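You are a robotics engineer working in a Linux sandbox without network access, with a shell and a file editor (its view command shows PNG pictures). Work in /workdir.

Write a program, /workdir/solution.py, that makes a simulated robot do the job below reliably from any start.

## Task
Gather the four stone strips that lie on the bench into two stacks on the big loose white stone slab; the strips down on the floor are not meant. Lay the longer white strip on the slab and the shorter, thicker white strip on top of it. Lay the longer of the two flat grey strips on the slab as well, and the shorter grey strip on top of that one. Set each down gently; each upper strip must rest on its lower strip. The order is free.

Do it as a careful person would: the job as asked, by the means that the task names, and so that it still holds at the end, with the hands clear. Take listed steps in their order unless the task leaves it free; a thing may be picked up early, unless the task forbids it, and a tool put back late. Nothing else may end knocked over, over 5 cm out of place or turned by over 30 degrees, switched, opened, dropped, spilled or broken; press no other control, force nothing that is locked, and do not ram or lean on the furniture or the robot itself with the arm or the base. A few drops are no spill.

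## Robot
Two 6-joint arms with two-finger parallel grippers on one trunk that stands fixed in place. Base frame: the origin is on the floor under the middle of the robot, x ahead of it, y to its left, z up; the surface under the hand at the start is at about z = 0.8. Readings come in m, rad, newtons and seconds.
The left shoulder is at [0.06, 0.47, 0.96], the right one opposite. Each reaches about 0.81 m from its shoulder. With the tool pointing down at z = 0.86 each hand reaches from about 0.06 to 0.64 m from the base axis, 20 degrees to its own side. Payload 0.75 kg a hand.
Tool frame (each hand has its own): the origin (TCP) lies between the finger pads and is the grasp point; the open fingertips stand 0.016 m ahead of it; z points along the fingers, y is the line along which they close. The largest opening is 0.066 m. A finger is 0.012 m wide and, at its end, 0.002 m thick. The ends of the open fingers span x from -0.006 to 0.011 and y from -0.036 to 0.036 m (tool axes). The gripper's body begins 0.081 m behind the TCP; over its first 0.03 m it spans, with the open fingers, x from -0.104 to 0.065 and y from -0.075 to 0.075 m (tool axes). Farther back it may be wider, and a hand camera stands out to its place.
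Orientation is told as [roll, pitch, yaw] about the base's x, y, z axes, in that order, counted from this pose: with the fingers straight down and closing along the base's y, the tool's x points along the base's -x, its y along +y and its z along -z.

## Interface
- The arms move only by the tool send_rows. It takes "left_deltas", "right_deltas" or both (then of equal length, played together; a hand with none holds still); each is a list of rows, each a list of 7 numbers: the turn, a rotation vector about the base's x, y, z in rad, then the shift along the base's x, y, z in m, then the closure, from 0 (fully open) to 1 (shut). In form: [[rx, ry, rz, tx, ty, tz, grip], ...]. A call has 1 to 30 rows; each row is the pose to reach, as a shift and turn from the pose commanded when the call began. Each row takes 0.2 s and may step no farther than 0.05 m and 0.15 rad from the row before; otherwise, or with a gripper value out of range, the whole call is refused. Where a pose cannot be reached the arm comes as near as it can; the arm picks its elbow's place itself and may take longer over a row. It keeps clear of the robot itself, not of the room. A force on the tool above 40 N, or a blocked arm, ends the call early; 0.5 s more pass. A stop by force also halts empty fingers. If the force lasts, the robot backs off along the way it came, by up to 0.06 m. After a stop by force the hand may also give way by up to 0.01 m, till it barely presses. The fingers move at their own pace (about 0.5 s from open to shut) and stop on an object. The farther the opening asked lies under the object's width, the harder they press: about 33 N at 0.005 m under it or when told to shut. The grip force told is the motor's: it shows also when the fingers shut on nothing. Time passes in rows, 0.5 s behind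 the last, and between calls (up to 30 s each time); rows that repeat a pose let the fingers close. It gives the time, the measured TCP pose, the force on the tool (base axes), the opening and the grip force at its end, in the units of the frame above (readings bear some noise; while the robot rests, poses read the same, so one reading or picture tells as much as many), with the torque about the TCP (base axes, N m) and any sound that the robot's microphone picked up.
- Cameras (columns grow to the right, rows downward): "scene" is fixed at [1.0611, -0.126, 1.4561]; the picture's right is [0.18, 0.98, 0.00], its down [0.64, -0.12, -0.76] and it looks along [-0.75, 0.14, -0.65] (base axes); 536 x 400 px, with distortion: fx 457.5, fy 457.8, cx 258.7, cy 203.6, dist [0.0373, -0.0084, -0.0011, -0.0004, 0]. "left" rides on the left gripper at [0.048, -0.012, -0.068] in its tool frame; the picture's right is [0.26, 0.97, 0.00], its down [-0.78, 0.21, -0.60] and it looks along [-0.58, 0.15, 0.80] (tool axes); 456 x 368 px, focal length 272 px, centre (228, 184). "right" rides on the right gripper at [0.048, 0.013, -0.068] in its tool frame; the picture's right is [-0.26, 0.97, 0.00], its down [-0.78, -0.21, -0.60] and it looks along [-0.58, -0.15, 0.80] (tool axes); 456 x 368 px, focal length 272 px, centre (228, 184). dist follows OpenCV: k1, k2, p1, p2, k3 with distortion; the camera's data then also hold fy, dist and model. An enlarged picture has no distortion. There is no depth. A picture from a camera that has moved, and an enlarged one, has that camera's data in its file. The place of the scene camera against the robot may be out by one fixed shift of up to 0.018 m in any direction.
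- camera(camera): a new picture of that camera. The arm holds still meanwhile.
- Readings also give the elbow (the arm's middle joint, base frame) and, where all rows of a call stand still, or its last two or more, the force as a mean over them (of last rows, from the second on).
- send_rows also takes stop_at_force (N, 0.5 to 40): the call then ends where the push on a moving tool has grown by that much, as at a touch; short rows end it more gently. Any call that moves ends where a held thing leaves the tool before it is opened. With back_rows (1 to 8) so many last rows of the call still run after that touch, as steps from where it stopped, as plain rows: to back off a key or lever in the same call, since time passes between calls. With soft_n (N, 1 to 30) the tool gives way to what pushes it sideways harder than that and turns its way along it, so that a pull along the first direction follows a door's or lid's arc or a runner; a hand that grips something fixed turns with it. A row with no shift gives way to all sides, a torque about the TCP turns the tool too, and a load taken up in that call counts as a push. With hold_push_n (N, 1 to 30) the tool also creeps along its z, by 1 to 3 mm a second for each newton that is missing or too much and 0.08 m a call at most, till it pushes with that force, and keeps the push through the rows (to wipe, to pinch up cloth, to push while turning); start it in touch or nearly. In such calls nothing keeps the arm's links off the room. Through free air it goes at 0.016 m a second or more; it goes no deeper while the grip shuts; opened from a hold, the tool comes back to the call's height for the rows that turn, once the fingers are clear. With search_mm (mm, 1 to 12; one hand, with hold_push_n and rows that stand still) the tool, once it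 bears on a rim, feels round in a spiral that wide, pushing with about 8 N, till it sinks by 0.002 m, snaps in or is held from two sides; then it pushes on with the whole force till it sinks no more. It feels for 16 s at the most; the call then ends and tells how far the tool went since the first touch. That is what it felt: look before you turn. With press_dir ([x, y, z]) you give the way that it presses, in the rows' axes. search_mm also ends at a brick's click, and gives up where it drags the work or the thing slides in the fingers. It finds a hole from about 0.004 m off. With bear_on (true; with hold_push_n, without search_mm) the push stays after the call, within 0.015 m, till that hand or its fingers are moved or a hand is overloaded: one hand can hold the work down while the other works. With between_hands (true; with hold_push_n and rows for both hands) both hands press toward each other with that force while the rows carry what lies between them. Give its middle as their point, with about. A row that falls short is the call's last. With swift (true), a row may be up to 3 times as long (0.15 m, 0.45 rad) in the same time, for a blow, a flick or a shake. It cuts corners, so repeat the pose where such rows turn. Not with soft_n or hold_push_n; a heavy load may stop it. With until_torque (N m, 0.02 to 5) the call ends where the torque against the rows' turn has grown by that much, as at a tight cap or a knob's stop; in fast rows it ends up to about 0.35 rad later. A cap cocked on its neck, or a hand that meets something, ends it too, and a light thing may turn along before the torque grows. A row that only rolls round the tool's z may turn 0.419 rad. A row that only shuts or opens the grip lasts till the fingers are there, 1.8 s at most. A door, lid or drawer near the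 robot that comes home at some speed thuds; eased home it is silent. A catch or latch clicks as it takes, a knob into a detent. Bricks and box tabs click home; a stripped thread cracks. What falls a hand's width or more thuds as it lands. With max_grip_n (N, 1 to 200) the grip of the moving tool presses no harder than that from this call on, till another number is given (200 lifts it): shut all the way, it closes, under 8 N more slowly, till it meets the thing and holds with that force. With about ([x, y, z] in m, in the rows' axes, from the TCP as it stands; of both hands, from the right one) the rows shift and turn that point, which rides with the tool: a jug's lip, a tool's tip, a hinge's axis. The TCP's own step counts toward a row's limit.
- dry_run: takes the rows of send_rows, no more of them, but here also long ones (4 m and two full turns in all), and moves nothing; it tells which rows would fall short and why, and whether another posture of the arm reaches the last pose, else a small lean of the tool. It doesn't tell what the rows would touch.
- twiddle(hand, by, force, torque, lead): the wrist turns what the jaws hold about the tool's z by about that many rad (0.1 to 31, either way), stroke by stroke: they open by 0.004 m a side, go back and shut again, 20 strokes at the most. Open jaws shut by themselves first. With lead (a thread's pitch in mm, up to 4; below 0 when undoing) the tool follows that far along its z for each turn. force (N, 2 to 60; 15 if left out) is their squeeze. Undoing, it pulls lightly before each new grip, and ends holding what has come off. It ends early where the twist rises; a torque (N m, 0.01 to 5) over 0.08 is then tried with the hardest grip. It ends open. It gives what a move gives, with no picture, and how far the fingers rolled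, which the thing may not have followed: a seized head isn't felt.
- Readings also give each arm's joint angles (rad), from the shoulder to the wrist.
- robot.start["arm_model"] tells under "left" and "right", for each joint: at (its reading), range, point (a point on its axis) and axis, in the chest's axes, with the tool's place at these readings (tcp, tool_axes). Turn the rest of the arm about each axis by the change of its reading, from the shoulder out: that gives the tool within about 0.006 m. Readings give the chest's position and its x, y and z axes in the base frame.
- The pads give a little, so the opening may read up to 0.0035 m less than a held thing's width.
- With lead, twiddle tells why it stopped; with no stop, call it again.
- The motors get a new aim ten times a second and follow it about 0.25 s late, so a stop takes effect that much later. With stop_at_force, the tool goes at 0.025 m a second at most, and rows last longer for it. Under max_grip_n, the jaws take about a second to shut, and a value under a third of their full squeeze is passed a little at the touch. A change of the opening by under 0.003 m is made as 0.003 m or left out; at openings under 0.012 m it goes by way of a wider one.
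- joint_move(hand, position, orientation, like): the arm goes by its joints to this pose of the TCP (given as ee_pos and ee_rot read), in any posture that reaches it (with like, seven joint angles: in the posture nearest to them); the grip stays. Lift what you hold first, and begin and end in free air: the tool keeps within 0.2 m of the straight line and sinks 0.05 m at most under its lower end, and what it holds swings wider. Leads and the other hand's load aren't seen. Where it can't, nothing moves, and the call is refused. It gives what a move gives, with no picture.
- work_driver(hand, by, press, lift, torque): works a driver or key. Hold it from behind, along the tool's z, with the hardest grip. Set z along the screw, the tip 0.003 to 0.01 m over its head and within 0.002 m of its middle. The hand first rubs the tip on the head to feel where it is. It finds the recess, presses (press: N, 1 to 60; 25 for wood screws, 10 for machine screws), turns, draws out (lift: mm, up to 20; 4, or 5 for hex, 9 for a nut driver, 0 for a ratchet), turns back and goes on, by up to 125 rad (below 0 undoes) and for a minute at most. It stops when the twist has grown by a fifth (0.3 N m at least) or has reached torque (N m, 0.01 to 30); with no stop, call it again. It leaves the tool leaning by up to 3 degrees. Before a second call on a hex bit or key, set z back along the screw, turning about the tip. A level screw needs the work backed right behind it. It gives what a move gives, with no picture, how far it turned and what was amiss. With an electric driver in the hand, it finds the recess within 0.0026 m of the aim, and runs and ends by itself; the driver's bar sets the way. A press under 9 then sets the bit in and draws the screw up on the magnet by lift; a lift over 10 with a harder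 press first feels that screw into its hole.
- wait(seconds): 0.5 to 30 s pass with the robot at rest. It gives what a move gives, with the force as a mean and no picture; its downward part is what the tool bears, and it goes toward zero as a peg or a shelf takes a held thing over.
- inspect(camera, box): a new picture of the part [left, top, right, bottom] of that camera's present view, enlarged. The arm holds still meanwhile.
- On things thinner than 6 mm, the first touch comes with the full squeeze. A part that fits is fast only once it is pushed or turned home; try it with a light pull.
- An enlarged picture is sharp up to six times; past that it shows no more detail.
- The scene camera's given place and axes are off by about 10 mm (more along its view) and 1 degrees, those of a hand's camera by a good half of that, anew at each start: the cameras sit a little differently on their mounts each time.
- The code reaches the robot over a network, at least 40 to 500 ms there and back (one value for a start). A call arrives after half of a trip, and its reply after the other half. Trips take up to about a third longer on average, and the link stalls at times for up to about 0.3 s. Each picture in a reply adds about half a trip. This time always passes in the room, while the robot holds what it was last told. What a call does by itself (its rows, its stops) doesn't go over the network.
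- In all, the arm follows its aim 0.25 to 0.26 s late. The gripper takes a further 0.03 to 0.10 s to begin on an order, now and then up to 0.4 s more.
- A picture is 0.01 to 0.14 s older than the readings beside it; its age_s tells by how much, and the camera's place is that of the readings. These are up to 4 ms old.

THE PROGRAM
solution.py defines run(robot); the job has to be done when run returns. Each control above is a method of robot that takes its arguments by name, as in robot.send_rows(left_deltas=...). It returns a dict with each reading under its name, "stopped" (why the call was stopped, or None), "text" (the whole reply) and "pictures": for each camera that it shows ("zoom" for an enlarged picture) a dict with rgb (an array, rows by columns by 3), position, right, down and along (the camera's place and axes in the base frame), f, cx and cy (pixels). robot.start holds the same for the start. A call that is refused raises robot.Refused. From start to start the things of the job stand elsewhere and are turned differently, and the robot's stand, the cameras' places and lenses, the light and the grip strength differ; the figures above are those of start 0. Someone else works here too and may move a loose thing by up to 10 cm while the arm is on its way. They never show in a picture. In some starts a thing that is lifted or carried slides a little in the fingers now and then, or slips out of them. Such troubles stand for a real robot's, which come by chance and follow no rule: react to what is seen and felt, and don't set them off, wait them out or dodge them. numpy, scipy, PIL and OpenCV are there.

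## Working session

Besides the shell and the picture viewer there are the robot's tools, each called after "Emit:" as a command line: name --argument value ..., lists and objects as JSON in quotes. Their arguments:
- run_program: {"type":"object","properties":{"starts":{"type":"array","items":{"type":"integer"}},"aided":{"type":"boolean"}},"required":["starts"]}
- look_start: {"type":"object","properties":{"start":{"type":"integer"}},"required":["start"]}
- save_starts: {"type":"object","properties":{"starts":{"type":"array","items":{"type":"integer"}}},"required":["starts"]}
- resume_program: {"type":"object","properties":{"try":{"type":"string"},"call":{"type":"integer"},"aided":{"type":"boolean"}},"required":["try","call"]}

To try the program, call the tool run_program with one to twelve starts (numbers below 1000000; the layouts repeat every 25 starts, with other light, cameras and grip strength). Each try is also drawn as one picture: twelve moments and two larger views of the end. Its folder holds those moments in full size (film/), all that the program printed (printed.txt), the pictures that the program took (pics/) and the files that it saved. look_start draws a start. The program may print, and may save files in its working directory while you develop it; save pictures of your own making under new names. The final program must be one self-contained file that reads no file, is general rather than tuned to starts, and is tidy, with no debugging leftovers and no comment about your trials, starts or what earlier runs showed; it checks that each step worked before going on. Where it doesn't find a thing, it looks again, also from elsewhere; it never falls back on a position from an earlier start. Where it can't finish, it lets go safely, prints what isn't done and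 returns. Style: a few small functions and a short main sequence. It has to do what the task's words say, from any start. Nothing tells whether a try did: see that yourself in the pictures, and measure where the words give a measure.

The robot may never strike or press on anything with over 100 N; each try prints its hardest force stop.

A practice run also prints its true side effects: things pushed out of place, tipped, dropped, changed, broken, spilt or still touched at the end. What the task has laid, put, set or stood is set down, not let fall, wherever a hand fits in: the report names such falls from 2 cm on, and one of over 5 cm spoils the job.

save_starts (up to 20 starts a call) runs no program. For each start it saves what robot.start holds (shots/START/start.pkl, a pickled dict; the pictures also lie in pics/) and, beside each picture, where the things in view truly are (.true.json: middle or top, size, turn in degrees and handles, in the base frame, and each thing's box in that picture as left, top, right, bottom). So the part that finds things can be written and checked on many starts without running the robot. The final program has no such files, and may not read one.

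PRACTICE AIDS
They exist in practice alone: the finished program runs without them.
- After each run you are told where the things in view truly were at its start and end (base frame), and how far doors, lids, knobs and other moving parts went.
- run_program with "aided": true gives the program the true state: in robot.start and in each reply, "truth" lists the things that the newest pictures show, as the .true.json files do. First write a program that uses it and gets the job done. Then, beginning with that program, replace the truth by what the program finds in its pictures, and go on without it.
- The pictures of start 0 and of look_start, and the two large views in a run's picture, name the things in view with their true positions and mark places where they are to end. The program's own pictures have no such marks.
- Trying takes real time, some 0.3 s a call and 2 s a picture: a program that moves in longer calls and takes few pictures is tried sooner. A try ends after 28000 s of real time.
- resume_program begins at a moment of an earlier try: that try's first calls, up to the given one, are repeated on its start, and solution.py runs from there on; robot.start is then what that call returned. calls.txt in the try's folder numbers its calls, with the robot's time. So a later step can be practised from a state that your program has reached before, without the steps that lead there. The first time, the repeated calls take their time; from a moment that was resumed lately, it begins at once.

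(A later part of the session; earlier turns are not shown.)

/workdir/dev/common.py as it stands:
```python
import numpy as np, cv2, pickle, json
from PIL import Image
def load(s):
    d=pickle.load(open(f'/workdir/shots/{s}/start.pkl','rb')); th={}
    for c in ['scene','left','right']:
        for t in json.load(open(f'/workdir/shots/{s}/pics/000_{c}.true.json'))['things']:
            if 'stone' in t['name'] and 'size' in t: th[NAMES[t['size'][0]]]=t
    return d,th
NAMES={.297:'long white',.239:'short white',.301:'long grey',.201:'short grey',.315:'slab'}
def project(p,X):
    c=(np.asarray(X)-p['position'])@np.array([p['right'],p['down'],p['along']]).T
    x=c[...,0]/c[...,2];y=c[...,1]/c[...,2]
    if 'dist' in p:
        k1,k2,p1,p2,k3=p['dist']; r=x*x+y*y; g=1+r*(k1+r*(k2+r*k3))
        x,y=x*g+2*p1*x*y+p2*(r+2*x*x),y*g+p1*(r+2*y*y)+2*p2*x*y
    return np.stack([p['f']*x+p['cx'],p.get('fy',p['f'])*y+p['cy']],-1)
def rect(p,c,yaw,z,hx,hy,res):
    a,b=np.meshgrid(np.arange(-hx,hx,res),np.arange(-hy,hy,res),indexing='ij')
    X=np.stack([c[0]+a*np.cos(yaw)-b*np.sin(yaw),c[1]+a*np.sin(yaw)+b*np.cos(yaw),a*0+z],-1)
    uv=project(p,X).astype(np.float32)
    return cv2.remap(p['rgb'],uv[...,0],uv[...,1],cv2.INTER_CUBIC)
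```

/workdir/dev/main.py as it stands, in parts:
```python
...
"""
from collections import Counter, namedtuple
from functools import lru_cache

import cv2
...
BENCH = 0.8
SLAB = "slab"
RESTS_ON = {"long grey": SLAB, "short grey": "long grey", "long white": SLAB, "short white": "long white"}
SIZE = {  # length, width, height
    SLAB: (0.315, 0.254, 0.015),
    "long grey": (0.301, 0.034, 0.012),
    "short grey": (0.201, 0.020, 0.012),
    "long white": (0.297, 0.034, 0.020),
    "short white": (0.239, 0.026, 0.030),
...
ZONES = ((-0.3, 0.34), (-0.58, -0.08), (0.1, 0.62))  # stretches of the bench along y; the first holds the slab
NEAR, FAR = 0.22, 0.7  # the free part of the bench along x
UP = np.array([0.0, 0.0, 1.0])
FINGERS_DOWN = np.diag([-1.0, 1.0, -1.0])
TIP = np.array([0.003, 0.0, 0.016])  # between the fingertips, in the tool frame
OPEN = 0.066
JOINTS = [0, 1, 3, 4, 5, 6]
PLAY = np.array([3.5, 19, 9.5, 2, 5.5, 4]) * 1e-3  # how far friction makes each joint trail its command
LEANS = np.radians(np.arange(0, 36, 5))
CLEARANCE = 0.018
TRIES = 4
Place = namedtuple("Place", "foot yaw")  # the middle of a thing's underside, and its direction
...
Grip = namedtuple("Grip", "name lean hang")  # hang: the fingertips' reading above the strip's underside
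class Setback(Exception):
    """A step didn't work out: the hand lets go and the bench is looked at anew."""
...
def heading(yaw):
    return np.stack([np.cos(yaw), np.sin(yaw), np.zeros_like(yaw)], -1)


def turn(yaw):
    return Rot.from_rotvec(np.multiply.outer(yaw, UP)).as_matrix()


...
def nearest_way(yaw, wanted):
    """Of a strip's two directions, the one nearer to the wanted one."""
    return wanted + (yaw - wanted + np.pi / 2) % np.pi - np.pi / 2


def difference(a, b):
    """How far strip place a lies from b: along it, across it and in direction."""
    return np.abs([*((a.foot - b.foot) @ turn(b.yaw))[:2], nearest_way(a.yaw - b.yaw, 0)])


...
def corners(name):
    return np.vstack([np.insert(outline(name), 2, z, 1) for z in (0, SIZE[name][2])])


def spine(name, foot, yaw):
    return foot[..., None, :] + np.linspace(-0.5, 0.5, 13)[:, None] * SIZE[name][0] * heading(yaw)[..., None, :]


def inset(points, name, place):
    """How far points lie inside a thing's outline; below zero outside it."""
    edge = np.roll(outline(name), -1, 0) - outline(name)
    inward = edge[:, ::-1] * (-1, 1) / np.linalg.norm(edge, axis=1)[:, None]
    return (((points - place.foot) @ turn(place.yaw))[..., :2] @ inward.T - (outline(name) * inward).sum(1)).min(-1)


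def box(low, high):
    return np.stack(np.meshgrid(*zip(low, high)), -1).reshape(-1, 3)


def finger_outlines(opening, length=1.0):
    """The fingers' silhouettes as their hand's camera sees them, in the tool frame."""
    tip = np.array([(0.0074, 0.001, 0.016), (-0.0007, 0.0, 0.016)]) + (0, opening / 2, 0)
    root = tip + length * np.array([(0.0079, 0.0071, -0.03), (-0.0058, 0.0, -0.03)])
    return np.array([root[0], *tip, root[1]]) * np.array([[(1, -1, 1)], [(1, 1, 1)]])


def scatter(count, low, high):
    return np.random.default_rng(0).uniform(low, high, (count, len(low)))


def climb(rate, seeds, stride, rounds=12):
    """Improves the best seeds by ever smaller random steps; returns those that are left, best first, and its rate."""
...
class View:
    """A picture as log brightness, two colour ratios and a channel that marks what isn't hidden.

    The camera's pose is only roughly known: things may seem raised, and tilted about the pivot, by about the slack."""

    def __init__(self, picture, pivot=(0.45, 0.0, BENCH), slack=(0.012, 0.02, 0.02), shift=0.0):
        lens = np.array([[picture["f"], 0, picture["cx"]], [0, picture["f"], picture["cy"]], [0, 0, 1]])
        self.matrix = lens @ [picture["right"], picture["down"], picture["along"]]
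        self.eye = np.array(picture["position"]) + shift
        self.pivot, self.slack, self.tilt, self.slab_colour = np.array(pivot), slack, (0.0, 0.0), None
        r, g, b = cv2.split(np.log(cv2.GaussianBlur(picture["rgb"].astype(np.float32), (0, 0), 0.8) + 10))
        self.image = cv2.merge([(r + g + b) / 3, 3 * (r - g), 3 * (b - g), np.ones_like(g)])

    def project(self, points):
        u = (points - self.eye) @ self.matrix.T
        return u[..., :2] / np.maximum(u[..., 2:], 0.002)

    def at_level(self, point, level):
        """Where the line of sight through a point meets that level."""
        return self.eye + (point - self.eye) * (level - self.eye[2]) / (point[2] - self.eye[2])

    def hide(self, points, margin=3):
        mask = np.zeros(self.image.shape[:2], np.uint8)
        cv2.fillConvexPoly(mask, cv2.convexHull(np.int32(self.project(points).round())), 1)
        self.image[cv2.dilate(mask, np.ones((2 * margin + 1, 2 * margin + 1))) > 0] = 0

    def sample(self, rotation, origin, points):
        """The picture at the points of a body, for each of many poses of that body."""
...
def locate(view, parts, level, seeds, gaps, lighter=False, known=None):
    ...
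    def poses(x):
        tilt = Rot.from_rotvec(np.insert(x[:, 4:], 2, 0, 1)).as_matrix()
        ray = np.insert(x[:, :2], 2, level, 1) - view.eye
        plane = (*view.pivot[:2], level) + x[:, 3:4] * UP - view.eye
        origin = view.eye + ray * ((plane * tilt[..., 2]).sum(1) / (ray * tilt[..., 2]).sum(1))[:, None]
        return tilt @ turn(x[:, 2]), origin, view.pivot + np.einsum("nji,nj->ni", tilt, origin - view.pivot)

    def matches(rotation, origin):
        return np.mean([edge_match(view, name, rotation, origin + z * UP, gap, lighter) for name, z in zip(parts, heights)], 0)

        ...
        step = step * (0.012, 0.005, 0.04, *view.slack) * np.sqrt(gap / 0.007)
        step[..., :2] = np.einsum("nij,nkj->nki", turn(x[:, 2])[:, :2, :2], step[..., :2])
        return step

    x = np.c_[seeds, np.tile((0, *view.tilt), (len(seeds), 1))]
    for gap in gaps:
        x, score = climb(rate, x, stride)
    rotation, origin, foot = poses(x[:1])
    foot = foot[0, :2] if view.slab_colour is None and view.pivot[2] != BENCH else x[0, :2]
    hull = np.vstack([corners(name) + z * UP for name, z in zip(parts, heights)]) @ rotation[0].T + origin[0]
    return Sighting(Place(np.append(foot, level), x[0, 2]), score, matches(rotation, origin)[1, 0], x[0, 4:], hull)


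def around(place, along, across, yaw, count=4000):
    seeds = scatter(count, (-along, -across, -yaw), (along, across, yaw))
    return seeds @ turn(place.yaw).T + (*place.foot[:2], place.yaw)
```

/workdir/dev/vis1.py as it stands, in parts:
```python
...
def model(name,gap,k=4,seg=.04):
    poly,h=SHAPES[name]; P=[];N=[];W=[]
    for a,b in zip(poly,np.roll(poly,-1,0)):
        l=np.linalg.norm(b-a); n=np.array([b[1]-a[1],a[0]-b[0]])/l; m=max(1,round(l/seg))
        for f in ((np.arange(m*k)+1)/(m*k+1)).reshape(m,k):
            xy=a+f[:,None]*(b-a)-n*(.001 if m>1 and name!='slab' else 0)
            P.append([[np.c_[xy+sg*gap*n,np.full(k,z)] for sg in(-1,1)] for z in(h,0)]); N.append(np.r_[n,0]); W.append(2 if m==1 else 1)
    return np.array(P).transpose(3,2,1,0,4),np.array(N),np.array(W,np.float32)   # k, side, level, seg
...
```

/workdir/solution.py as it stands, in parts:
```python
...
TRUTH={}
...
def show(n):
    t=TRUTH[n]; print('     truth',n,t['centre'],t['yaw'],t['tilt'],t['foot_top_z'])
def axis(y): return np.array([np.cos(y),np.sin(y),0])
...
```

```bash
cd /workdir/dev && python - <<'E'
s=open('main.py').read()
s=s.replace('''    The camera's pose is only roughly known: things may seem raised, and tilted about the pivot, by about the slack."""

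    def __init__(self, picture, pivot=(0.45, 0.0, BENCH), slack=(0.012, 0.02, 0.02), shift=0.0):''','''    The camera's pose is only roughly known, so things may seem raised and tilted by about the slack.
    For a hand's camera that error turns about the fingertips."""

    def __init__(self, picture, tip=None, slack=(0.012, 0.02, 0.02), tilt=(0.0, 0.0), shift=0.0):''')
s=s.replace("self.pivot, self.slack, self.tilt, self.slab_colour = np.array(pivot), slack, (0.0, 0.0), None","self.tip, self.slack, self.tilt, self.slab_colour = tip, slack, tilt, None")
a=s.index("        ray = np.insert(x[:, :2], 2, level, 1) - view.eye"); b=s.index("    def matches(")
s=s[:a]+'''        foot = np.insert(x[:, :2], 2, level, 1)
        plane = (foot if view.tip is None else (*view.tip[:2], level)) + x[:, 3:4] * UP - view.eye
        depth = (plane * tilt[..., 2]).sum(1) / ((foot - view.eye) * tilt[..., 2]).sum(1)
        origin = view.eye + (foot - view.eye) * depth[:, None]
        if view.tip is not None:
            foot[:, :2] = (view.tip + np.einsum("nji,nj->ni", tilt, origin - view.tip))[:, :2]
        return tilt @ turn(x[:, 2]), origin, foot

'''+s[b:]
s=s.replace("    foot = foot[0, :2] if view.slab_colour is None and view.pivot[2] != BENCH else x[0, :2]\n","")
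s=s.replace("Place(np.append(foot, level), x[0, 2])","Place(foot[0], x[0, 2])")
s+='''

# Moving

class Arm:
    """One arm, moved by its fingertips, with the play of its soft joints made up for."""

    def __init__(self, robot, side):
        self.robot, self.side, self.reply = robot, side, robot.start
        self.model = robot.start["arm_model"][side]
        self.shoulder = np.add(robot.start["chest position"], self.model["point"][1])
        self.outward = np.sign(self.shoulder[1])
        self.play, self.closure, self.grip, self.mount = np.zeros(6), 0.0, None, np.zeros(3)

    def read(self, name):
        return np.array(self.reply[f"{self.side}_{name}"])

    @property
    def attitude(self):
        return Rot.from_euler("xyz", self.read("ee_rot"))

    @property
    def tip(self):
        return self.from_tool(TIP)

    def from_tool(self, points):
        return points @ (self.attitude.as_matrix() @ FINGERS_DOWN).T + self.read("ee_pos")

    def bearing(self, point):
        return np.arctan2(point[1] - self.shoulder[1], point[0] - self.shoulder[0])

    def strain(self, tip, yaw, lean):
        """How far the wrist would lie outside the arm's easy reach."""
        wrist = tip + 0.216 * (np.cos(lean) * UP - np.sin(lean) * heading(yaw)) - self.shoulder
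        return np.maximum(np.linalg.norm(wrist, axis=-1) - 0.565, 0) + np.maximum(0.18 - np.linalg.norm(wrist[..., :2], axis=-1), 0)

    def jacobian(self, joints):
        rotation, shift, axes, points = np.eye(3), np.zeros(3), [], []
        for j, angle in zip(JOINTS, joints):
            axis, point = np.array(self.model["axis"][j]), np.array(self.model["point"][j])
            axes.append(rotation @ axis)
            points.append(rotation @ point + shift)
            swing = Rot.from_rotvec(axis * (angle - self.model["at"][j])).as_matrix()
            rotation, shift = rotation @ swing, rotation @ (point - swing @ point) + shift
        return np.c_[axes, np.cross(axes, rotation @ self.model["tcp"] + shift - points)].T

    def joint_change(self, joints, way):
        jacobian = self.jacobian(joints)
        return np.linalg.solve(jacobian.T @ jacobian + 1e-5 * np.eye(6), jacobian.T @ way)

    def way_to(self, tip, rotation):
        return np.r_[(rotation * self.attitude.inv()).as_rotvec(), tip - rotation.apply(FINGERS_DOWN @ TIP) - self.read("ee_pos")]

    def send(self, rows, **options):
        self.reply = self.robot.send_rows(**{f"{self.side}_deltas": np.insert(rows, 6, self.closure, 1).tolist()}, **options)
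        stopped = self.reply["stopped"] or ""
        if "now the measured one" in stopped:
            self.play = np.zeros(6)
        if self.grip and self.read("grip_width") < SIZE[self.grip.name][1] - 0.007:
            name, self.grip = self.grip.name, None
            raise Setback(f"the {name} strip slipped out of the fingers")
        return stopped

    def move(self, tip, rotation, step=0.025, **options):
        """Goes straight to a pose; each row leads by the play that the joints take up in its direction."""
        way, joints = self.way_to(tip, rotation), self.read("joint angles")[JOINTS]
        count = int(np.clip(np.ceil(max(np.linalg.norm(way[3:]) / step, np.linalg.norm(way[:3]) / 0.09)), 1, None))
        if count > 28:
            self.move((self.tip + tip) / 2, Rot.from_rotvec(way[:3] / 2) * self.attitude, step, **options)
            return self.move(tip, rotation, step, **options)
        first_lead, rows = self.jacobian(joints) @ (PLAY * self.play), []
        for share in np.r_[0, np.linspace(0, 1, count + 1)]:
            change = self.joint_change(joints, way)
            self.play = np.clip(self.play + np.sign(change) * (np.abs(change) > 0.002), -1, 1)
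            lead = self.jacobian(joints) @ (PLAY * self.play)
            spin = Rot.from_rotvec(lead[:3]) * Rot.from_rotvec(share * way[:3]) * Rot.from_rotvec(-first_lead[:3])
            rows.append([*spin.as_rotvec(), *(share * way[3:] + lead[3:] - first_lead[3:])])
            joints = joints + change / count * (share > 0)
        stopped = self.send(rows, **options)
        joints = self.read("joint angles")[JOINTS]
        if not stopped:
            self.play = np.clip(self.play + self.joint_change(joints, self.way_to(tip, rotation)) / PLAY, -1, 1)
        elif options:
            self.play = np.clip(self.joint_change(joints, self.jacobian(joints) @ (PLAY * self.play) * (1, 1, 1, 1, 1, 0)) / PLAY, -1, 1)
        return stopped

    def go(self, tip, rotation, step=0.025, within=0.02):
        """Moves through free air, and again while the fingertips are farther off than asked."""
        for _ in range(3):
            if self.move(tip, rotation, step):
                raise Setback(f"the {self.side} arm was stopped on its way")
            if np.linalg.norm(self.tip - tip) < within:
                return

    def feel_down(self, tip, rotation):
        """Lowers the hand until it bears on something; returns how far above the expected fingertips that is."""
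        if self.tip[2] > tip[2] + 0.017:
            self.move(tip + 0.013 * UP, rotation, 0.003, stop_at_force=25)
        while self.tip[2] > tip[2] - 0.02:
            self.move(tip - 0.025 * UP, rotation, 0.002, stop_at_force=6)
            height = self.tip[2]
            self.move(np.append(tip[:2], height - 0.004), rotation, 0.002)
            if self.tip[2] > height - 0.002:
                break
        return self.tip[2] - tip[2]

    def open(self, width=OPEN):
        self.closure = float(np.clip(1 - width / OPEN, 0, 1))
        self.send(np.zeros((2, 6)))

    def rise(self):
        self.move(self.tip + self.attitude.apply(0.06 * UP), self.attitude, 0.012)

    def park(self):
        self.go(np.array([0.23, 0.3 * self.outward, 1.03]), attitude(0.0), within=0.04)

    def hulls(self):
        """Convex parts that cover the arm and what it holds."""
        link = box([-0.045] * 3, [0.045] * 3)
        wrist, elbow = self.from_tool(-0.2 * UP), self.read("elbow")
        fingers = np.r_[box((-0.01, -0.04, 0), (0.015, 0.04, 0.016)), box((-0.03, -0.06, -0.08), (0.03, 0.06, -0.08))]
        body = box((-0.11, -0.085, -0.18), (0.075, 0.085, -0.07))
        return [self.from_tool(fingers), self.from_tool(body), np.r_[wrist + link, elbow + link],
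                np.r_[elbow + link, self.shoulder + link], *self.held()]

    def held(self):
        if not self.grip:
            return []
        level = self.attitude * attitude(0.0, -self.grip.lean)
        return [self.tip + level.apply(corners(self.grip.name) * (1.15, 1.15, 1))]

    def picture(self):
        self.reply = self.robot.wait(seconds=0.5)
        return self.robot.camera(camera=self.side)["pictures"][self.side]

    def look(self, slack=(0.005, 0.06, 0.06), tilt=(0.0, 0.0)):
        view = View(self.picture(), self.tip, slack, tilt, self.attitude.apply(self.mount))
        for hull in [*self.from_tool(finger_outlines(self.read("grip_width"), 2.5)), *self.held()]:
            view.hide(hull)
        return view

    def find_mount(self):
        """Finds how far the hand's camera sits off its given place, from where it sees the dark fingers."""
        view, fingers = View(self.picture()), self.from_tool(finger_outlines(self.read("grip_width")))
        a, b = fingers[:, :-1], fingers[:, 1:]
        out = np.cross(b - a, a - view.eye)
        out *= (np.sign((out * (a - fingers.mean(1, keepdims=True))).sum(-1)) / np.linalg.norm(out, axis=-1))[..., None]

        def rate(shifts):
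            points = np.linspace(a, b, 12)[1:-1] + np.multiply.outer((-gap, gap), out)[:, None]
            colour = view.sample(np.tile(np.eye(3), (len(shifts), 1, 1)), -shifts, points)
            rise = (colour[:, 1, ..., 0] - colour[:, 0, ..., 0]) * (colour[:, 0, ..., 3] + colour[:, 1, ..., 3] > 1.999)
            return np.tanh(rise).mean((1, 2, 3))

        shifts = scatter(8000, [-0.017] * 3, [0.017] * 3)
        for gap in (0.0015, 0.0005):
            shifts, _ = climb(rate, shifts, lambda x, step: 1.5 * gap * step)
        self.mount = self.attitude.inv().apply(shifts[0])


# The job

class Job:
    """What is known of the bench, and the steps that change it."""

    def __init__(self, robot):
        self.robot = robot
        self.arms = [Arm(robot, "left"), Arm(robot, "right")]
        self.places = {}  # where the scene camera saw each thing last
        self.offset = np.zeros(3)  # where the hands find things, less where the scene camera sees them
        self.lifted = set()
        self.laid = {}  # where a hand set each strip down
        self.hands = {}

    def felt(self, name):
        return Place(self.places[name].foot + self.offset, self.places[name].yaw)

    def top(self, name):
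        return self.places[name].foot[2] + SIZE[name][2]

    def done(self, name):
        below = RESTS_ON[name]
        return (name in self.laid and name in self.places and (below == SLAB or self.done(below))
                and abs(self.places[name].foot[2] - self.top(below)) < 0.001)

    def arm_for(self, name):
        colour = name.split()[1]
        if colour not in self.hands:
            self.hands[colour] = min(self.arms, key=lambda arm: np.linalg.norm(arm.shoulder - self.places[name].foot))
        return self.hands[colour]

    def scene_view(self, zone):
        pixels = View(self.robot.start["pictures"]["scene"]).project(box((NEAR - 0.03, zone[0], BENCH), (FAR, zone[1], BENCH)))
        size = self.robot.start["pictures"]["scene"]["rgb"].shape[1::-1]
        frame = np.clip([pixels.min(0), pixels.max(0)], 0, size).astype(int).ravel().tolist()
        view = View(self.robot.inspect(camera="scene", box=frame)["pictures"]["zoom"])
        for arm in self.arms:
            for hull in arm.hulls():
                view.hide(hull - self.offset)
        return view

    def find_slab(self, view):
        seeds = scatter(30000, (NEAR, -0.25, -np.pi), (FAR, 0.3, np.pi))
        if SLAB in self.places:
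            seeds = np.r_[seeds, around(self.places[SLAB], 0.01, 0.01, 0.03, 100)]
        seen = locate(view, [SLAB], BENCH, seeds, (0.015, 0.007, 0.003), lighter=True)
        return seen.place if seen.score > 0.12 else None

    def find_strip(self, views, name):
        """The best sighting of a single strip on the bench or the slab; it is then hidden in all views."""
        sightings = [locate(view, [name], BENCH, scatter(40000, (NEAR, low, -1.6), (FAR, high, 1.6)), (0.007, 0.003))
                     for view, (low, high) in zip(views, ZONES)]
        seen = max(sightings, key=lambda s: s.score)
        if seen.score > 0.17:
            raised = views[0].at_level(seen.place.foot, self.top(SLAB))
            self.places[name] = Place(raised, seen.place.yaw) if inset(raised, SLAB, self.places[SLAB]) > 0 else seen.place
            for view in views:
                view.hide(seen.hull, 0)

    def survey(self):
        """Finds the slab and all strips that aren't in a hand anew."""
        views = [self.scene_view(zone) for zone in ZONES]
        slab = self.find_slab(views[0])
        self.places = {SLAB: slab} if slab else {}
        if not slab:
            return
        top = views[0].sample(turn(slab.yaw)[None], slab.foot[None], scatter(400, (-0.11, -0.09, 0.015), (0.11, 0.11, 0.015)))[0]
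        for view in views:
            view.slab_colour = np.median(top[top[:, 3] > 0.999, :3], 0)
        held = [arm.grip.name for arm in self.arms if arm.grip]
        for upper in ("short white", "short grey"):
            lower = RESTS_ON[upper]
            if upper in self.lifted and upper not in held and self.find_stack(views, lower, upper):
                continue
            for name in (lower, upper):
                if name not in held:
                    self.find_strip(views, name)

    def find_stack(self, views, lower, upper):
        seeds = scatter(40000, (NEAR, ZONES[0][0], -1.6), (FAR, ZONES[0][1], 1.6))
        seeds = seeds[inset(np.insert(seeds[:, :2], 2, 0, 1), SLAB, self.places[SLAB]) > 0]
        stack = locate(views[0], [lower, upper], self.top(SLAB), seeds, (0.007, 0.003))
        if stack.score < 0.1:
            return False
        rest = [deepcopy(view) for view in views]
        for view in rest:
            view.hide(stack.hull, 0)
        self.find_strip(rest, upper)
        if self.places.pop(upper, None):
            return False
        views[:] = rest
        self.places[lower] = stack.place
        self.places[upper] = Place(stack.place.foot + SIZE[lower][2] * UP, stack.place.yaw)
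        return True

    def overview(self, arm, name, place):
        """Looks along a strip from behind and above, so that both its ends are in view."""
        def tip(lean):
            return place.foot + attitude(place.yaw, lean).apply((-SIZE[name][0] / 2, 0, 0.19))

        lean = min(np.radians(np.arange(-20, 26, 5)), key=lambda a: 100 * arm.strain(tip(a), place.yaw, a) + abs(a))
        arm.go(tip(lean), attitude(place.yaw, lean))
        return arm.look()

    def lighter(self, name):
        return "white" in name or self.places[name].foot[2] == BENCH

    def choose_seat(self, name, leans):
        """A place on the slab for a lower strip, in easy reach, that leaves room for the other stack."""
        other = next(lower for lower, below in RESTS_ON.items() if below == SLAB and lower != name)
        slab, level = self.felt(SLAB), self.top(SLAB)
        taken = other in self.places and self.places[other].foot[2] > BENCH

        def cost(strip, arm, x, leans):
            foot, yaw = np.insert(x[:, :2], 2, level, 1), x[:, 2]
            line = spine(strip, foot, yaw)
            depth = inset(line, SLAB, slab)
            effort = np.min([50 * arm.strain(foot + 0.04 * UP, yaw, lean) + lean ** 2 for lean in leans], 0)
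            return line, (effort + 10 * np.clip(0.03 - depth, 0, None).mean(1) + 30 * np.clip(0.06 - depth[:, 6], 0, None)
                          + 30 * np.clip(NEAR - line[:, 0, 0], 0, None) + np.linalg.norm(foot - arm.shoulder, axis=1))

        def rate(x):
            arm = self.arm_for(name)
            line, total = cost(name, arm, x[:, :3], leans)
            if taken:
                other_line = spine(other, *self.felt(other))[None]
            else:
                other_line, more = cost(other, next(a for a in self.arms if a is not arm), x[:, 3:], LEANS)
                total = total + more + (x[:, 2] - x[:, 5]) ** 2
            gap = np.linalg.norm(line[:, :, None] - other_line[:, None], axis=-1).min((1, 2))
            return -total - 30 * np.clip(0.085 - gap, 0, None)

        seeds = scatter(8000, (-0.1, -0.1, -1.1) * 2, (0.1, 0.1, 1.1) * 2) + (*slab.foot[:2], 0) * 2
        seat = climb(rate, seeds, lambda x, step: step * (0.02, 0.02, 0.15, 0.02, 0.02, 0.15), 30)[0][0]
        return Place(np.append(seat[:2], level), seat[2])

    def goal(self, arm, name, leans=LEANS):
        below = RESTS_ON[name]
        if below == SLAB:
            return self.choose_seat(name, leans)
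        foot, yaw = self.felt(below)
        return Place(foot + SIZE[below][2] * UP, nearest_way(yaw, arm.bearing(foot)))

    def hand_pose(self, name, place, lean, height):
        """Fingertips and attitude that put the pads at a strip's middle, the fingertips this high over its underside."""
        ahead = SIZE[name][2] / 2 * np.tan(lean) * heading(place.yaw)
        return place.foot + ahead + height * UP, attitude(place.yaw, lean)

    def pick(self, arm, name):
        """Takes a strip by its middle; returns where it lay."""
        _, width, height = SIZE[name]
        foot, yaw = self.felt(name)
        guess = Place(foot, nearest_way(yaw, arm.bearing(foot)))
        view = self.overview(arm, name, guess)
        seen = locate(view, [name], foot[2], around(guess, 0.05, 0.045, 0.15, 12000), (0.007, 0.003), self.lighter(name))
        if seen.score < 0.15:
            raise Setback(f"the {name} strip isn't where the scene camera saw it")
        self.offset = seen.place.foot - self.places[name].foot
        place, goal = seen.place, self.goal(arm, name)
        lean = min(LEANS, key=lambda a: a + 100 * sum(arm.strain(p.foot + 0.04 * UP, p.yaw, a) for p in (place, goal)))
        arm.open(width + 0.024)
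        for _ in range(4):
            arm.go(*self.hand_pose(name, place, lean, height + 0.025), within=0.005)
            view = arm.look((0.005, 0.04, 0.03), seen.tilt)
            close = locate(view, [name], foot[2], around(place, 0.1, 0.03, 0.15), (0.005, 0.002), self.lighter(name), place)
            along, across, skew = difference(close.place, place)
            if close.score < 0.25 * close.share or close.share < 0.3 or along > 0.025:
                raise Setback(f"the {name} strip has been moved")
            place = close.place
            if across < 0.004 and skew < 0.04:
                break
        tip, rotation = self.hand_pose(name, place, lean, 0.0)
        hang = arm.feel_down(tip, rotation)
        if hang > 0.024:
            raise Setback(f"a finger landed on something beside the {name} strip")
        arm.open(0.0)
        if abs(arm.read("grip_width") - width) > 0.006:
            raise Setback(f"the fingers didn't shut on the {name} strip")
        arm.grip = Grip(name, lean, hang)
        self.lifted.add(name)
        self.laid.pop(name, None)
        del self.places[name]
        return place

    def carry(self, arm, start, end):
        """Carries the held strip just clear of all that lies beneath it, and turns it only once it is under way."""
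        name, lean, hang = arm.grip
        count = int(max(np.linalg.norm(end.foot - start.foot) / 0.05, abs(end.yaw - start.yaw) / 0.25)) + 1
        shares = np.linspace(0, 1, count + 1)
        feet = start.foot + np.outer(shares, end.foot - start.foot)
        yaws = start.yaw + np.clip(1.5 * shares - 0.5, 0, 1) * (end.yaw - start.yaw)
        for k, (foot, yaw) in enumerate(zip(feet, yaws)):
            swept = spine(name, feet, yaws)[max(k - 1, 0):k + 2]
            beneath = [self.top(thing) for thing in self.places if inset(swept, thing, self.felt(thing)).max() > -0.04]
            level = max([BENCH + 0.012, *beneath]) + CLEARANCE
            arm.go(*self.hand_pose(name, Place(np.append(foot[:2], level), yaw), lean, hang), 0.015, within=0.008)

    def bring(self, arm, origin):
        """Carries the held strip over its goal; returns that, or goes back if what it is to rest on has been moved."""
        name, lean, _ = arm.grip
        below, goal = RESTS_ON[name], self.goal(arm, name, [lean])
        if below == SLAB:
            stop = goal
            self.carry(arm, origin, stop)
            slab = self.find_slab(self.scene_view(ZONES[0]))
            if slab and difference(slab, self.places[SLAB])[:2].max() < 0.015:
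                return goal
        else:
            stop = Place(goal.foot + turn(goal.yaw) @ (0, 0.045 * arm.outward, 0), goal.yaw)
            self.carry(arm, origin, stop)
            guess = Place(self.felt(below).foot, goal.yaw)
            seen = locate(arm.look((0.005, 0.04, 0.04)), [below], guess.foot[2], around(guess, 0.02, 0.025, 0.15),
                          (0.005, 0.002), self.lighter(below), guess)
            if seen.score > 0.2 * seen.share > 0.02:
                found = self.laid[below] if np.all(difference(seen.place, self.laid[below]) < (0.04, 0.01, 0.1)) else seen.place
                goal = Place(np.append(found.foot[:2], goal.foot[2]), found.yaw)
                self.carry(arm, stop, goal)
                return goal
        self.carry(arm, stop, origin)
        return None

    def set_down(self, arm, goal):
        name, lean, hang = arm.grip
        tip, rotation = self.hand_pose(name, goal, lean, hang)
        for _ in range(3):
            arm.go(tip + CLEARANCE * UP, rotation, 0.01, within=0.004)
            arm.feel_down(tip, rotation)
            if difference(Place(arm.tip, goal.yaw), Place(tip, goal.yaw))[1] < 0.003:
                break
        self.laid[name] = Place(goal.foot + (arm.tip - tip) * (1, 1, 0), goal.yaw)
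        arm.grip = None
        arm.open(SIZE[name][1] + 0.02)

    def lay(self, name):
        arm = self.arm_for(name)
        try:
            origin = self.pick(arm, name)
            for _ in range(3):
                goal = self.bring(arm, origin)
                if goal:
                    return self.set_down(arm, goal)
                self.survey()
                if SLAB not in self.places or not (RESTS_ON[name] == SLAB or self.done(RESTS_ON[name])):
                    break
            raise Setback(f"no place was found for the {name} strip")
        finally:
            self.withdraw(arm)

    def withdraw(self, arm):
        """Sets down whatever the hand still holds, and takes the hand clear."""
        if arm.grip:
            name, arm.grip = arm.grip.name, None
            arm.feel_down(np.append(arm.tip[:2], BENCH), arm.attitude)
            arm.open(SIZE[name][1] + 0.02)
        elif arm.closure == 1 and arm.read("grip_width") > 0.005:
            arm.open(arm.read("grip_width") + 0.015)
        if arm.tip[2] < BENCH + 0.1:
            arm.rise()
        arm.open()
        arm.park()


def run(robot):
    job, tries = Job(robot), Counter()
    for arm in job.arms:
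        arm.park()
        arm.find_mount()
    while True:
        job.survey()
        ready = [name for name, below in RESTS_ON.items() if name in job.places and not job.done(name)
                 and (below == SLAB or job.done(below)) and tries[name] < TRIES]
        if not ready:
            break
        tries[ready[0]] += 1
        try:
            job.lay(ready[0])
        except Setback as setback:
            print(f"Setback: {setback}.")
    for name, below in RESTS_ON.items():
        if not job.done(name):
            print(f"Not done: the {name} strip doesn't rest on the {below}{'' if below == SLAB else ' strip'}.")
'''
s=s.replace("from collections import Counter, namedtuple\n","from collections import Counter, namedtuple\nfrom copy import deepcopy\n")
open('main.py','w').write(s)
E
cat > harness.py <<'E'


# ---- practice harness (not part of the final program)
import pickle as _pickle, time as _time, traceback as _tb, sys as _sys
np.set_printoptions(suppress=True, linewidth=220, precision=4)
_LOG=[]; _FITS=[]; _TRUTH={}; _OTHER={}; _N=[0]
_NAMES={.297:'long white',.239:'short white',.301:'long grey',.201:'short grey',.315:'slab'}
def _note(r):
    for t in r.get('truth',[]) or []:
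        if 'stone' in t['name'] and t.get('size') and t['size'][0] in _NAMES:
            n=_NAMES[t['size'][0]]; o=_TRUTH.get(n); _TRUTH[n]=t
            if o and (np.abs(np.subtract(o['centre'],t['centre'])).max()>.0025 or abs(o['yaw']-t['yaw'])>1.5 or abs(o['tilt']-t['tilt'])>1.5):
                print('      TRUTH',n,t['centre'],t['yaw'],'tilt',t['tilt'],t['foot_top_z'])
class _Robot:
    def __init__(s,r): s._r=r; s.start=r.start; s.Refused=r.Refused; _note(r.start)
    def __getattr__(s,name):
        def f(**kw):
            r=getattr(s._r,name)(**kw); _N[0]+=1; _note(r)
            _LOG.append((name,_where(),kw,r)); return r
        return f
def _where():
    f=_sys._getframe(); out=[]
    while f:
        n=f.f_code.co_name
        if not n.startswith(('_','<')) and n not in('f','run','send','lay') and f.f_globals is globals(): out.append(n)
        f=f.f_back
    return '.'.join(out[::-1])
_vinit=View.__init__
def _init(s,picture,*a,**k): _vinit(s,picture,*a,**k); s.rgb=picture['rgb']; s.call=_N[0]
View.__init__=_init
_locate=locate
def locate(view,parts,level,seeds,gaps,*a,**k):
    t=_time.process_time(); r=_locate(view,parts,level,seeds,gaps,*a,**k)
    st={k_:v for k_,v in view.__dict__.items() if k_!='image'}; st['mask']=np.packbits(view.image[...,3]>0)
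    _FITS.append(dict(where=_where(),view=st,parts=parts,level=level,seeds=(seeds.min(0),seeds.max(0),len(seeds)),gaps=gaps,a=[tuple(x) if isinstance(x,tuple) else x for x in a],k={i:(tuple(x) if isinstance(x,tuple) else x) for i,x in k.items()},place=tuple(r.place),score=r.score,share=r.share,tilt=r.tilt,hull=r.hull,truth=dict(_TRUTH)))
    if view.tip is not None or len(parts)>1 or 'survey' not in _where():
        print(f'   fit#{len(_FITS)-1} {_where()} {parts} {r.place.foot} yaw {np.degrees(r.place.yaw):.1f} score {r.score:.2f}/{r.share:.2f} tilt {np.degrees(r.tilt).round(1)} {_time.process_time()-t:.1f}s')
    return r
_move=Arm.move
def _mv(s,tip,rot,*a,**k):
    w=_where(); r=_move(s,tip,rot,*a,**k); e=-s.way_to(tip,rot)*1e3
    print(f'{_N[0]:3d} {s.side} {w:28s} tip {s.tip} yaw {np.degrees(s.read("ee_rot")[2]):.1f} err {e[:3].round(0)} {((s.tip-tip)*1e3).round(1)} F {s.read("contact_force")} w {s.read("grip_width")} {r[:14]+r[-60:-30] if r else ""}'); return r
Arm.move=_mv
_survey=Job.survey
def _sv(s):
    n=len(_FITS); _survey(s); best={}
    for f in _FITS[n:]: best.setdefault('+'.join(f['parts'])+('?' if 'find_stack.find' in f['where'] else ''),[]).append(round(float(f['score']),2))
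    print(_N[0],'SURVEY',best)
    for n,p in s.places.items():
        t=_TRUTH.get(n); print(f'      {n:12s} {p.foot} {np.degrees(p.yaw):.1f}',(f"truth {t['centre']} {t['yaw']} tilt {t['tilt']}" if t else ''))
Job.survey=_sv
_pick=Job.pick
def _pk(s,arm,name):
    print('=== PICK',name); r=_pick(s,arm,name); print('    grip',arm.grip,'offset',s.offset,'mount',arm.mount); return r
Job.pick=_pk
_run=run
def run(robot):
    try: _run(_Robot(robot))
    except Exception: _tb.print_exc(file=_sys.stdout)
    finally: _pickle.dump((_LOG,_FITS),open('log.pkl','wb'))
E
cat main.py harness.py > ../solution.py; python - <<'E'
import sys; sys.path.insert(0,'.')
from main import *
from common import load
import time
np.set_printoptions(suppress=True, linewidth=220, precision=3)
import pickle
M=pickle.load(open('mounts.pkl','rb'))
class R:
    def __init__(s,d): s.start=d
    def wait(s,**k): return s.start
    def camera(s,**k): return s.start
for s in range(20):
    d,th=load(s); j=Job(R(d)); o=[]
    for a in j.arms:
        a.find_mount(); o.append(((a.mount@FINGERS_DOWN-M[s,a.side][:3])*1e3).round(1))
    j.places={n:Place(np.array([*t['centre'][:2],.8]),np.radians(t['yaw'])) for n,t in th.items()}
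    t0=time.time()
    for n in('long grey','long white'):
        g=j.choose_seat(n,LEANS); j.places[n]=g; a=j.arm_for(n)
        lean=min(LEANS,key=lambda l:l+100*a.strain(g.foot+.04*UP,g.yaw,l))
        dep=inset(spine(n,*g),SLAB,j.places[SLAB])
        o.append(f'{g.foot[:2]} yaw {np.degrees(g.yaw):.0f} lean {np.degrees(lean):.0f} str {a.strain(g.foot+.04*UP,g.yaw,lean):.3f} in {dep[6]:.3f} ends {dep[[0,-1]]}')
    print(s,*o,round(time.time()-t0,1))
E
```

```text
0 [ 0.3 -0.  -1.2] [ 0.4  0.4 -1.4] [ 0.416 -0.082] yaw 8 lean 0 str 0.000 in 0.063 ends [-0.002  0.008] [0.439 0.036] yaw 5 lean 10 str 0.000 in 0.062 ends [-0.001  0.027] 0.6
1 [-0.2 -0.5 -0.2] [ 0.   0.3 -1. ] [ 0.37  -0.026] yaw 2 lean 0 str 0.000 in 0.083 ends [ 0.023 -0.002] [0.395 0.072] yaw -4 lean 0 str 0.000 in 0.066 ends [0.006 0.023] 0.6
2 [ 0.6 -0.1 -2.5] [-0.4  0.9 -0.2] [ 0.376 -0.04 ] yaw 21 lean 0 str 0.000 in 0.070 ends [-0.003  0.022] [0.395 0.072] yaw 15 lean 0 str 0.000 in 0.066 ends [0.007 0.022] 0.5
3 [ 0.2 -0.2 -0.6] [-0.2  0.2  0.4] [ 0.37  -0.046] yaw 2 lean 0 str 0.000 in 0.076 ends [0.015 0.021] [0.408 0.043] yaw 3 lean 0 str 0.000 in 0.081 ends [0.005 0.02 ] 0.5
4 [-0.2 -0.3 -0.9] [-0.1  0.2 -0.8] [ 0.36  -0.082] yaw 21 lean 0 str 0.000 in 0.079 ends [0.01  0.009] [0.363 0.022] yaw 16 lean 0 str 0.000 in 0.066 ends [0.008 0.022] 0.5
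5 [ 0.8 -0.5 -3. ] [ 1.   0.7 -3.5] [ 0.385 -0.046] yaw 38 lean 0 str 0.000 in 0.071 ends [-0.005  0.024] [0.371 0.067] yaw 32 lean 0 str 0.000 in 0.066 ends [0.008 0.022] 0.6
6 [ 0.1 -0.2 -0.5] [ 0.1  0.5 -0.7] [ 0.408 -0.017] yaw 35 lean 5 str 0.000 in 0.060 ends [-0.024  0.062] [0.437 0.108] yaw 35 lean 0 str 0.000 in 0.076 ends [0.009 0.015] 0.5
7 [-0.  -0.3 -0.6] [ 0.   0.5 -1.1] [0.349 0.003] yaw -47 lean 0 str 0.000 in 0.075 ends [0.011 0.003] [0.35 0.13] yaw -48 lean 0 str 0.000 in 0.093 ends [-0.005  0.027] 0.6
8 [ 0.8 -0.2 -3.2] [ 0.5  0.3 -1.7] [ 0.411 -0.019] yaw 29 lean 5 str 0.000 in 0.069 ends [-0.001  0.036] [0.42 0.09] yaw 32 lean 0 str 0.000 in 0.078 ends [0.009 0.016] 0.5
9 [-0.1  0.   0. ] [ 0.4  0.3 -1.3] [ 0.387 -0.023] yaw -40 lean 0 str 0.000 in 0.075 ends [0.009 0.004] [0.374 0.103] yaw -41 lean 0 str 0.000 in 0.093 ends [-0.005  0.028] 0.5
10 [ 0.3  0.1 -1.2] [ 0.1  0.3 -0.8] [ 0.441 -0.044] yaw 25 lean 5 str 0.000 in 0.066 ends [0.001 0.031] [0.442 0.069] yaw 26 lean 0 str 0.000 in 0.074 ends [-0.004  0.021] 0.5
11 [ 0.1 -0.2 -0.7] [-0.1  0.4 -0.6] [ 0.381 -0.126] yaw 15 lean 0 str 0.000 in 0.061 ends [-0.01  0.01] [0.397 0.004] yaw 13 lean 15 str 0.000 in 0.060 ends [0.006 0.017] 0.5
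12 [ 0.2 -0.3 -1.3] [ 0.9  0.5 -3.8] [ 0.371 -0.077] yaw 14 lean 0 str 0.000 in 0.068 ends [0.003 0.03 ] [0.396 0.029] yaw 15 lean 0 str 0.000 in 0.077 ends [-0.     0.021] 0.5
13 [-0.2 -0.4 -0.5] [ 0.2  0.4 -2. ] [0.366 0.038] yaw 13 lean 15 str 0.000 in 0.062 ends [0.001 0.017] [0.382 0.138] yaw 17 lean 0 str 0.000 in 0.091 ends [0.01  0.024] 0.6
14 [ 0.2 -0.3 -1.2] [ 0.3  0.5 -1.9] [ 0.382 -0.127] yaw 18 lean 0 str 0.000 in 0.061 ends [-0.002  0.026] [0.374 0.006] yaw 13 lean 5 str 0.000 in 0.060 ends [-0.032  0.03 ] 0.5
15 [ 0.3 -0.2 -1.3] [ 0.   0.2 -0.3] [0.388 0.052] yaw 24 lean 20 str 0.000 in 0.060 ends [-0.022  0.043] [0.424 0.173] yaw 16 lean 0 str 0.000 in 0.066 ends [0.006 0.023] 0.6
16 [ 0.2 -0.2 -0.9] [ 0.2  0.3 -0.9] [0.44  0.026] yaw 13 lean 25 str 0.000 in 0.060 ends [-0.015  0.064] [0.49  0.124] yaw 13 lean 0 str 0.000 in 0.086 ends [-0.007  0.019] 0.5
17 [ 0.1 -0.1 -0.8] [ 0.2  0.2 -0.7] [ 0.427 -0.056] yaw 17 lean 0 str 0.000 in 0.064 ends [-0.001  0.03 ] [0.438 0.066] yaw 16 lean 0 str 0.000 in 0.068 ends [-0.014  0.022] 0.6
18 [ 0.3 -0.2 -0.6] [ 0.   0.3 -1.2] [ 0.417 -0.005] yaw 22 lean 10 str 0.000 in 0.068 ends [-0.031  0.028] [0.423 0.132] yaw 37 lean 0 str 0.000 in 0.080 ends [-0.021 -0.031] 0.6
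19 [ 0.1  0.1 -0.9] [-0.1  0.1 -0.2] [ 0.473 -0.091] yaw -24 lean 5 str 0.000 in 0.065 ends [-0.02   0.012] [0.452 0.054] yaw -31 lean 5 str 0.000 in 0.080 ends [-0.015  0.03 ] 0.5
```

Emit:
run_program --starts '[0,16]' --aided true

```text
start 0: the program ran to its end; ended at 269 s after 154 calls; force stops 0; side effects: none; picture: runs/005_start0/film.png
truly, at the start (base frame, m): stone strip middle [0.441, 0.219, 0.81], turned 6.0 degrees; white stone slab middle [0.444, -0.022, 0.807], turned 169.0 degrees; stone strip middle [0.522, 0.31, 0.815], turned 7.0 degrees; broken stone strip middle [0.466, -0.249, 0.806], turned 10.0 degrees; broken stone strip middle [0.394, -0.345, 0.806], turned -177.0 degrees; spanner middle [0.665, 0.15, 0.804], turned 94.0 degrees; rubber stamp middle [0.45, -0.49, 0.839], turned 90.0 degrees
truly, at the end (base frame, m): stone strip middle [0.441, 0.219, 0.81], turned 6.0 degrees; white stone slab middle [0.444, -0.022, 0.807], turned 169.0 degrees; stone strip middle [0.522, 0.31, 0.815], turned 7.0 degrees; broken stone strip middle [0.407, -0.096, 0.821], turned 4.0 degrees; broken stone strip middle [0.402, -0.098, 0.833], turned -169.0 degrees; rubber stamp middle [0.45, -0.49, 0.839], turned 90.0 degrees
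truly, parts that move: bench scale tare button slides from 0 (shut) to 2 (open) mm: -0 at the start, -0 to -0 on the way, -0 at the end
t [0.  0.4] 0.3s
140 SURVEY {'slab': [0.46], 'long white': [0.48, 0.11, 0.48], 'short white': [0.46, 0.14, 0.46], 'long grey+short grey': [0.24], 'short grey?': [0.12, 0.16, 0.09]}
      slab         [ 0.443  -0.0471  0.8   ] 170.1 truth [0.444, -0.022, 0.807] 169.0 tilt 0
      long white   [0.4351 0.1901 0.8   ] 7.1 truth [0.441, 0.219, 0.81] 6.0 tilt 0
      short white  [0.512  0.2819 0.8   ] 8.9 truth [0.522, 0.31, 0.815] 7.0 tilt 0
      long grey    [ 0.4138 -0.12    0.815 ] 5.8 truth [0.407, -0.096, 0.821] 4.0 tilt 0
      short grey   [ 0.4138 -0.12    0.827 ] 5.8 truth [0.402, -0.098, 0.833] -169.0 tilt 0
=== PICK long white
141 left pick.overview.go             tip [0.2927 0.196  0.9858] yaw 7.0 err [11. 10. -2.] [-1.3  0.5 -4.2] F [-8.7 11.5 -5.1] w 0.066 
   fit#114 pick.locate ['long white'] [0.4409 0.2165 0.8   ] yaw 6.2 score 0.53/1.00 tilt [0.1 0.8] 0.2s
145 left pick.go                      tip [0.4377 0.2194 0.8403] yaw 5.8 err [ 8. 16. -5.] [-5.   2.7 -4.7] F [-13.1   9.2   1.4] w 0.058 
146 left pick.go                      tip [0.4447 0.2162 0.8442] yaw 6.1 err [-2. -4. -1.] [ 2.  -0.6 -0.8] F [-1.7  1.1 -7.2] w 0.058 
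   fit#115 pick.locate ['long white'] [0.5279 0.228  0.8   ] yaw 6.4 score 0.29/0.85 tilt [ 1. -1.] 0.2s
149 left withdraw.rise                tip [0.4363 0.2146 0.902 ] yaw 5.7 err [ 4. -1. -5.] [ 1.8 -0.5 -1.8] F [ -0.2   0.9 -10.2] w 0.058 
151 left withdraw.park.go             tip [0.2343 0.2978 1.0403] yaw 0.3 err [-12. -21.   5.] [ 4.3 -2.2 10.3] F [ 9.8 -8.5  5. ] w 0.066 
Setback: the long white strip has been moved.
   fit#123 survey.find_stack.locate ['long grey', 'short grey'] [ 0.404  -0.1241  0.815 ] yaw 12.5 score 0.28/1.00 tilt [ 0.2 -0.3] 0.2s
154 SURVEY {'slab': [0.46], 'long white': [0.48, 0.11, 0.48], 'short white': [0.46, 0.12, 0.46], 'long grey+short grey': [0.28], 'short grey?': [0.19, 0.2, 0.09], 'long grey': [0.36, 0.37, 0.09], 'short grey': [0.14, 0.13, 0.09]}
      slab         [ 0.4425 -0.0471  0.8   ] 169.8 truth [0.444, -0.022, 0.807] 169.0 tilt 0
      long white   [0.4346 0.1902 0.8   ] 7.0 truth [0.441, 0.219, 0.81] 6.0 tilt 0
      short white  [0.512  0.2819 0.8   ] 8.8 truth [0.522, 0.31, 0.815] 7.0 tilt 0
      long grey    [ 0.4049 -0.1213  0.815 ] 5.3 truth [0.407, -0.096, 0.821] 4.0 tilt 0
Not done: the short grey strip doesn't rest on the long grey strip.
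Not done: the long white strip doesn't rest on the slab.
Not done: the short white strip doesn't rest on the long white strip.

start 16: the program ran to its end; ended at 303 s after 181 calls; force stops 1, the hardest at 40 N; side effects: none; picture: runs/005_start16/film.png
truly, at the start (base frame, m): stone strip middle [0.52, 0.292, 0.81], turned -4.0 degrees; white stone slab middle [0.496, 0.08, 0.807], turned -14.0 degrees; stone strip middle [0.408, 0.442, 0.815], turned -43.0 degrees; broken stone strip middle [0.58, -0.161, 0.806], turned 2.0 degrees; broken stone strip middle [0.428, -0.309, 0.806], turned -80.0 degrees; rubber stamp middle [0.5, -0.44, 0.839], turned 90.0 degrees; spanner middle [0.715, 0.2, 0.804], turned 94.0 degrees
truly, at the end (base frame, m): stone strip middle [0.482, 0.121, 0.825], turned 14.0 degrees; white stone slab middle [0.496, 0.08, 0.807], turned -14.0 degrees; stone strip middle [0.487, 0.122, 0.85], turned 15.0 degrees; broken stone strip middle [0.58, -0.161, 0.806], turned 2.0 degrees; broken stone strip middle [0.428, -0.309, 0.806], turned -80.0 degrees; rubber stamp middle [0.5, -0.44, 0.839], turned 90.0 degrees
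truly, parts that move: bench scale tare button slides from 0 (shut) to 2 (open) mm: -0 at the start, -0 to -0 on the way, -0 at the end; spray bottle trigger turns from 0 (shut) to 20 (open) degrees: -0 at the start, -0 to -0 on the way, -0 at the end
256 
   fit#114 bring.locate ['long white'] [0.4833 0.1237 0.815 ] yaw 10.6 score 0.04/0.11 tilt [0.4 0.7] 0.2s
      TRUTH short white [0.465, 0.15, 0.868] 16.0 tilt 2 [0.85, 0.886]
169 left bring.carry.go               tip [0.4719 0.1558 0.8531] yaw 14.6 err [ 0. -2.  0.] [-0.2 -0.3 -0.5] F [ 20.1 -15.4  -8.7] w 0.0256 
      TRUTH short white [0.485, 0.122, 0.872] 15.0 tilt 2 [0.854, 0.891]
170 left bring.carry.go               tip [0.4922 0.1269 0.8577] yaw 13.7 err [-2. -7. -4.] [-0.1 -0.5  4.1] F [-19.2  17.   -6.1] w 0.0256 
      TRUTH short white [0.486, 0.121, 0.869] 15.0 tilt 2 [0.851, 0.887]
171 left set_down.go                  tip [0.4923 0.1261 0.8543] yaw 13.6 err [ 2. -1. -6.] [ 0.  -1.3  0.7] F [-16.9  15.1  -5.2] w 0.0256 
      TRUTH short white [0.485, 0.12, 0.864] 15.0 tilt 2 [0.847, 0.882]
172 left set_down.feel_down           tip [0.4922 0.1254 0.8499] yaw 13.9 err [-2. -0. -1.] [-0.1 -2.   1.3] F [ 2.2 -3.1  1.2] w 0.0256 
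      TRUTH short white [0.485, 0.123, 0.85] 15.0 tilt 1 [0.835, 0.866]
173 left set_down.feel_down           tip [0.4911 0.1289 0.8356] yaw 14.1 err [1. 4. 3.] [-1.1  1.5 25. ] F [-12.7  11.   -3.5] w 0.0256 stopped in rowose now lies on the row's line
174 left set_down.feel_down           tip [0.4934 0.1273 0.8353] yaw 14.2 err [-3. -1.  5.] [ 1.1 -0.1  3.7] F [-16.9  14.    6.2] w 0.0256 
176 left withdraw.rise                tip [0.4891 0.1234 0.889 ] yaw 13.9 err [ 2. -1. -3.] [ 1.3 -2.8 -6.2] F [ 0.   0.8 -9.2] w 0.0458 
178 left withdraw.park.go             tip [0.2338 0.295  1.0459] yaw 0.1 err [-32. -16.   2.] [ 3.8 -5.  15.9] F [ 8.9 -7.5  4.1] w 0.0657 
   fit#116 survey.find_stack.locate ['long white', 'short white'] [0.472  0.1273 0.815 ] yaw 14.7 score 0.38/1.00 tilt [0.6 0.4] 0.3s
181 SURVEY {'slab': [0.48], 'long white+short white': [0.38], 'short white?': [0.14, 0.07, 0.14], 'long grey': [0.44, 0.39, 0.14], 'short grey': [0.33, 0.35, 0.09]}
      slab         [0.4841 0.0874 0.8   ] -13.2 truth [0.496, 0.08, 0.807] -14.0 tilt 0
      long white   [0.472  0.1273 0.815 ] 14.7 truth [0.482, 0.121, 0.825] 14.0 tilt 0
      short white  [0.472  0.1273 0.835 ] 14.7 truth [0.487, 0.122, 0.85] 15.0 tilt 0
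      long grey    [ 0.5712 -0.1528  0.8   ] 2.8 truth [0.58, -0.161, 0.806] 2.0 tilt 0
      short grey   [ 0.4195 -0.3023  0.8   ] -79.2 truth [0.428, -0.309, 0.806] -80.0 tilt 0
Not done: the long grey strip doesn't rest on the slab.
Not done: the short grey strip doesn't rest on the long grey strip.
```

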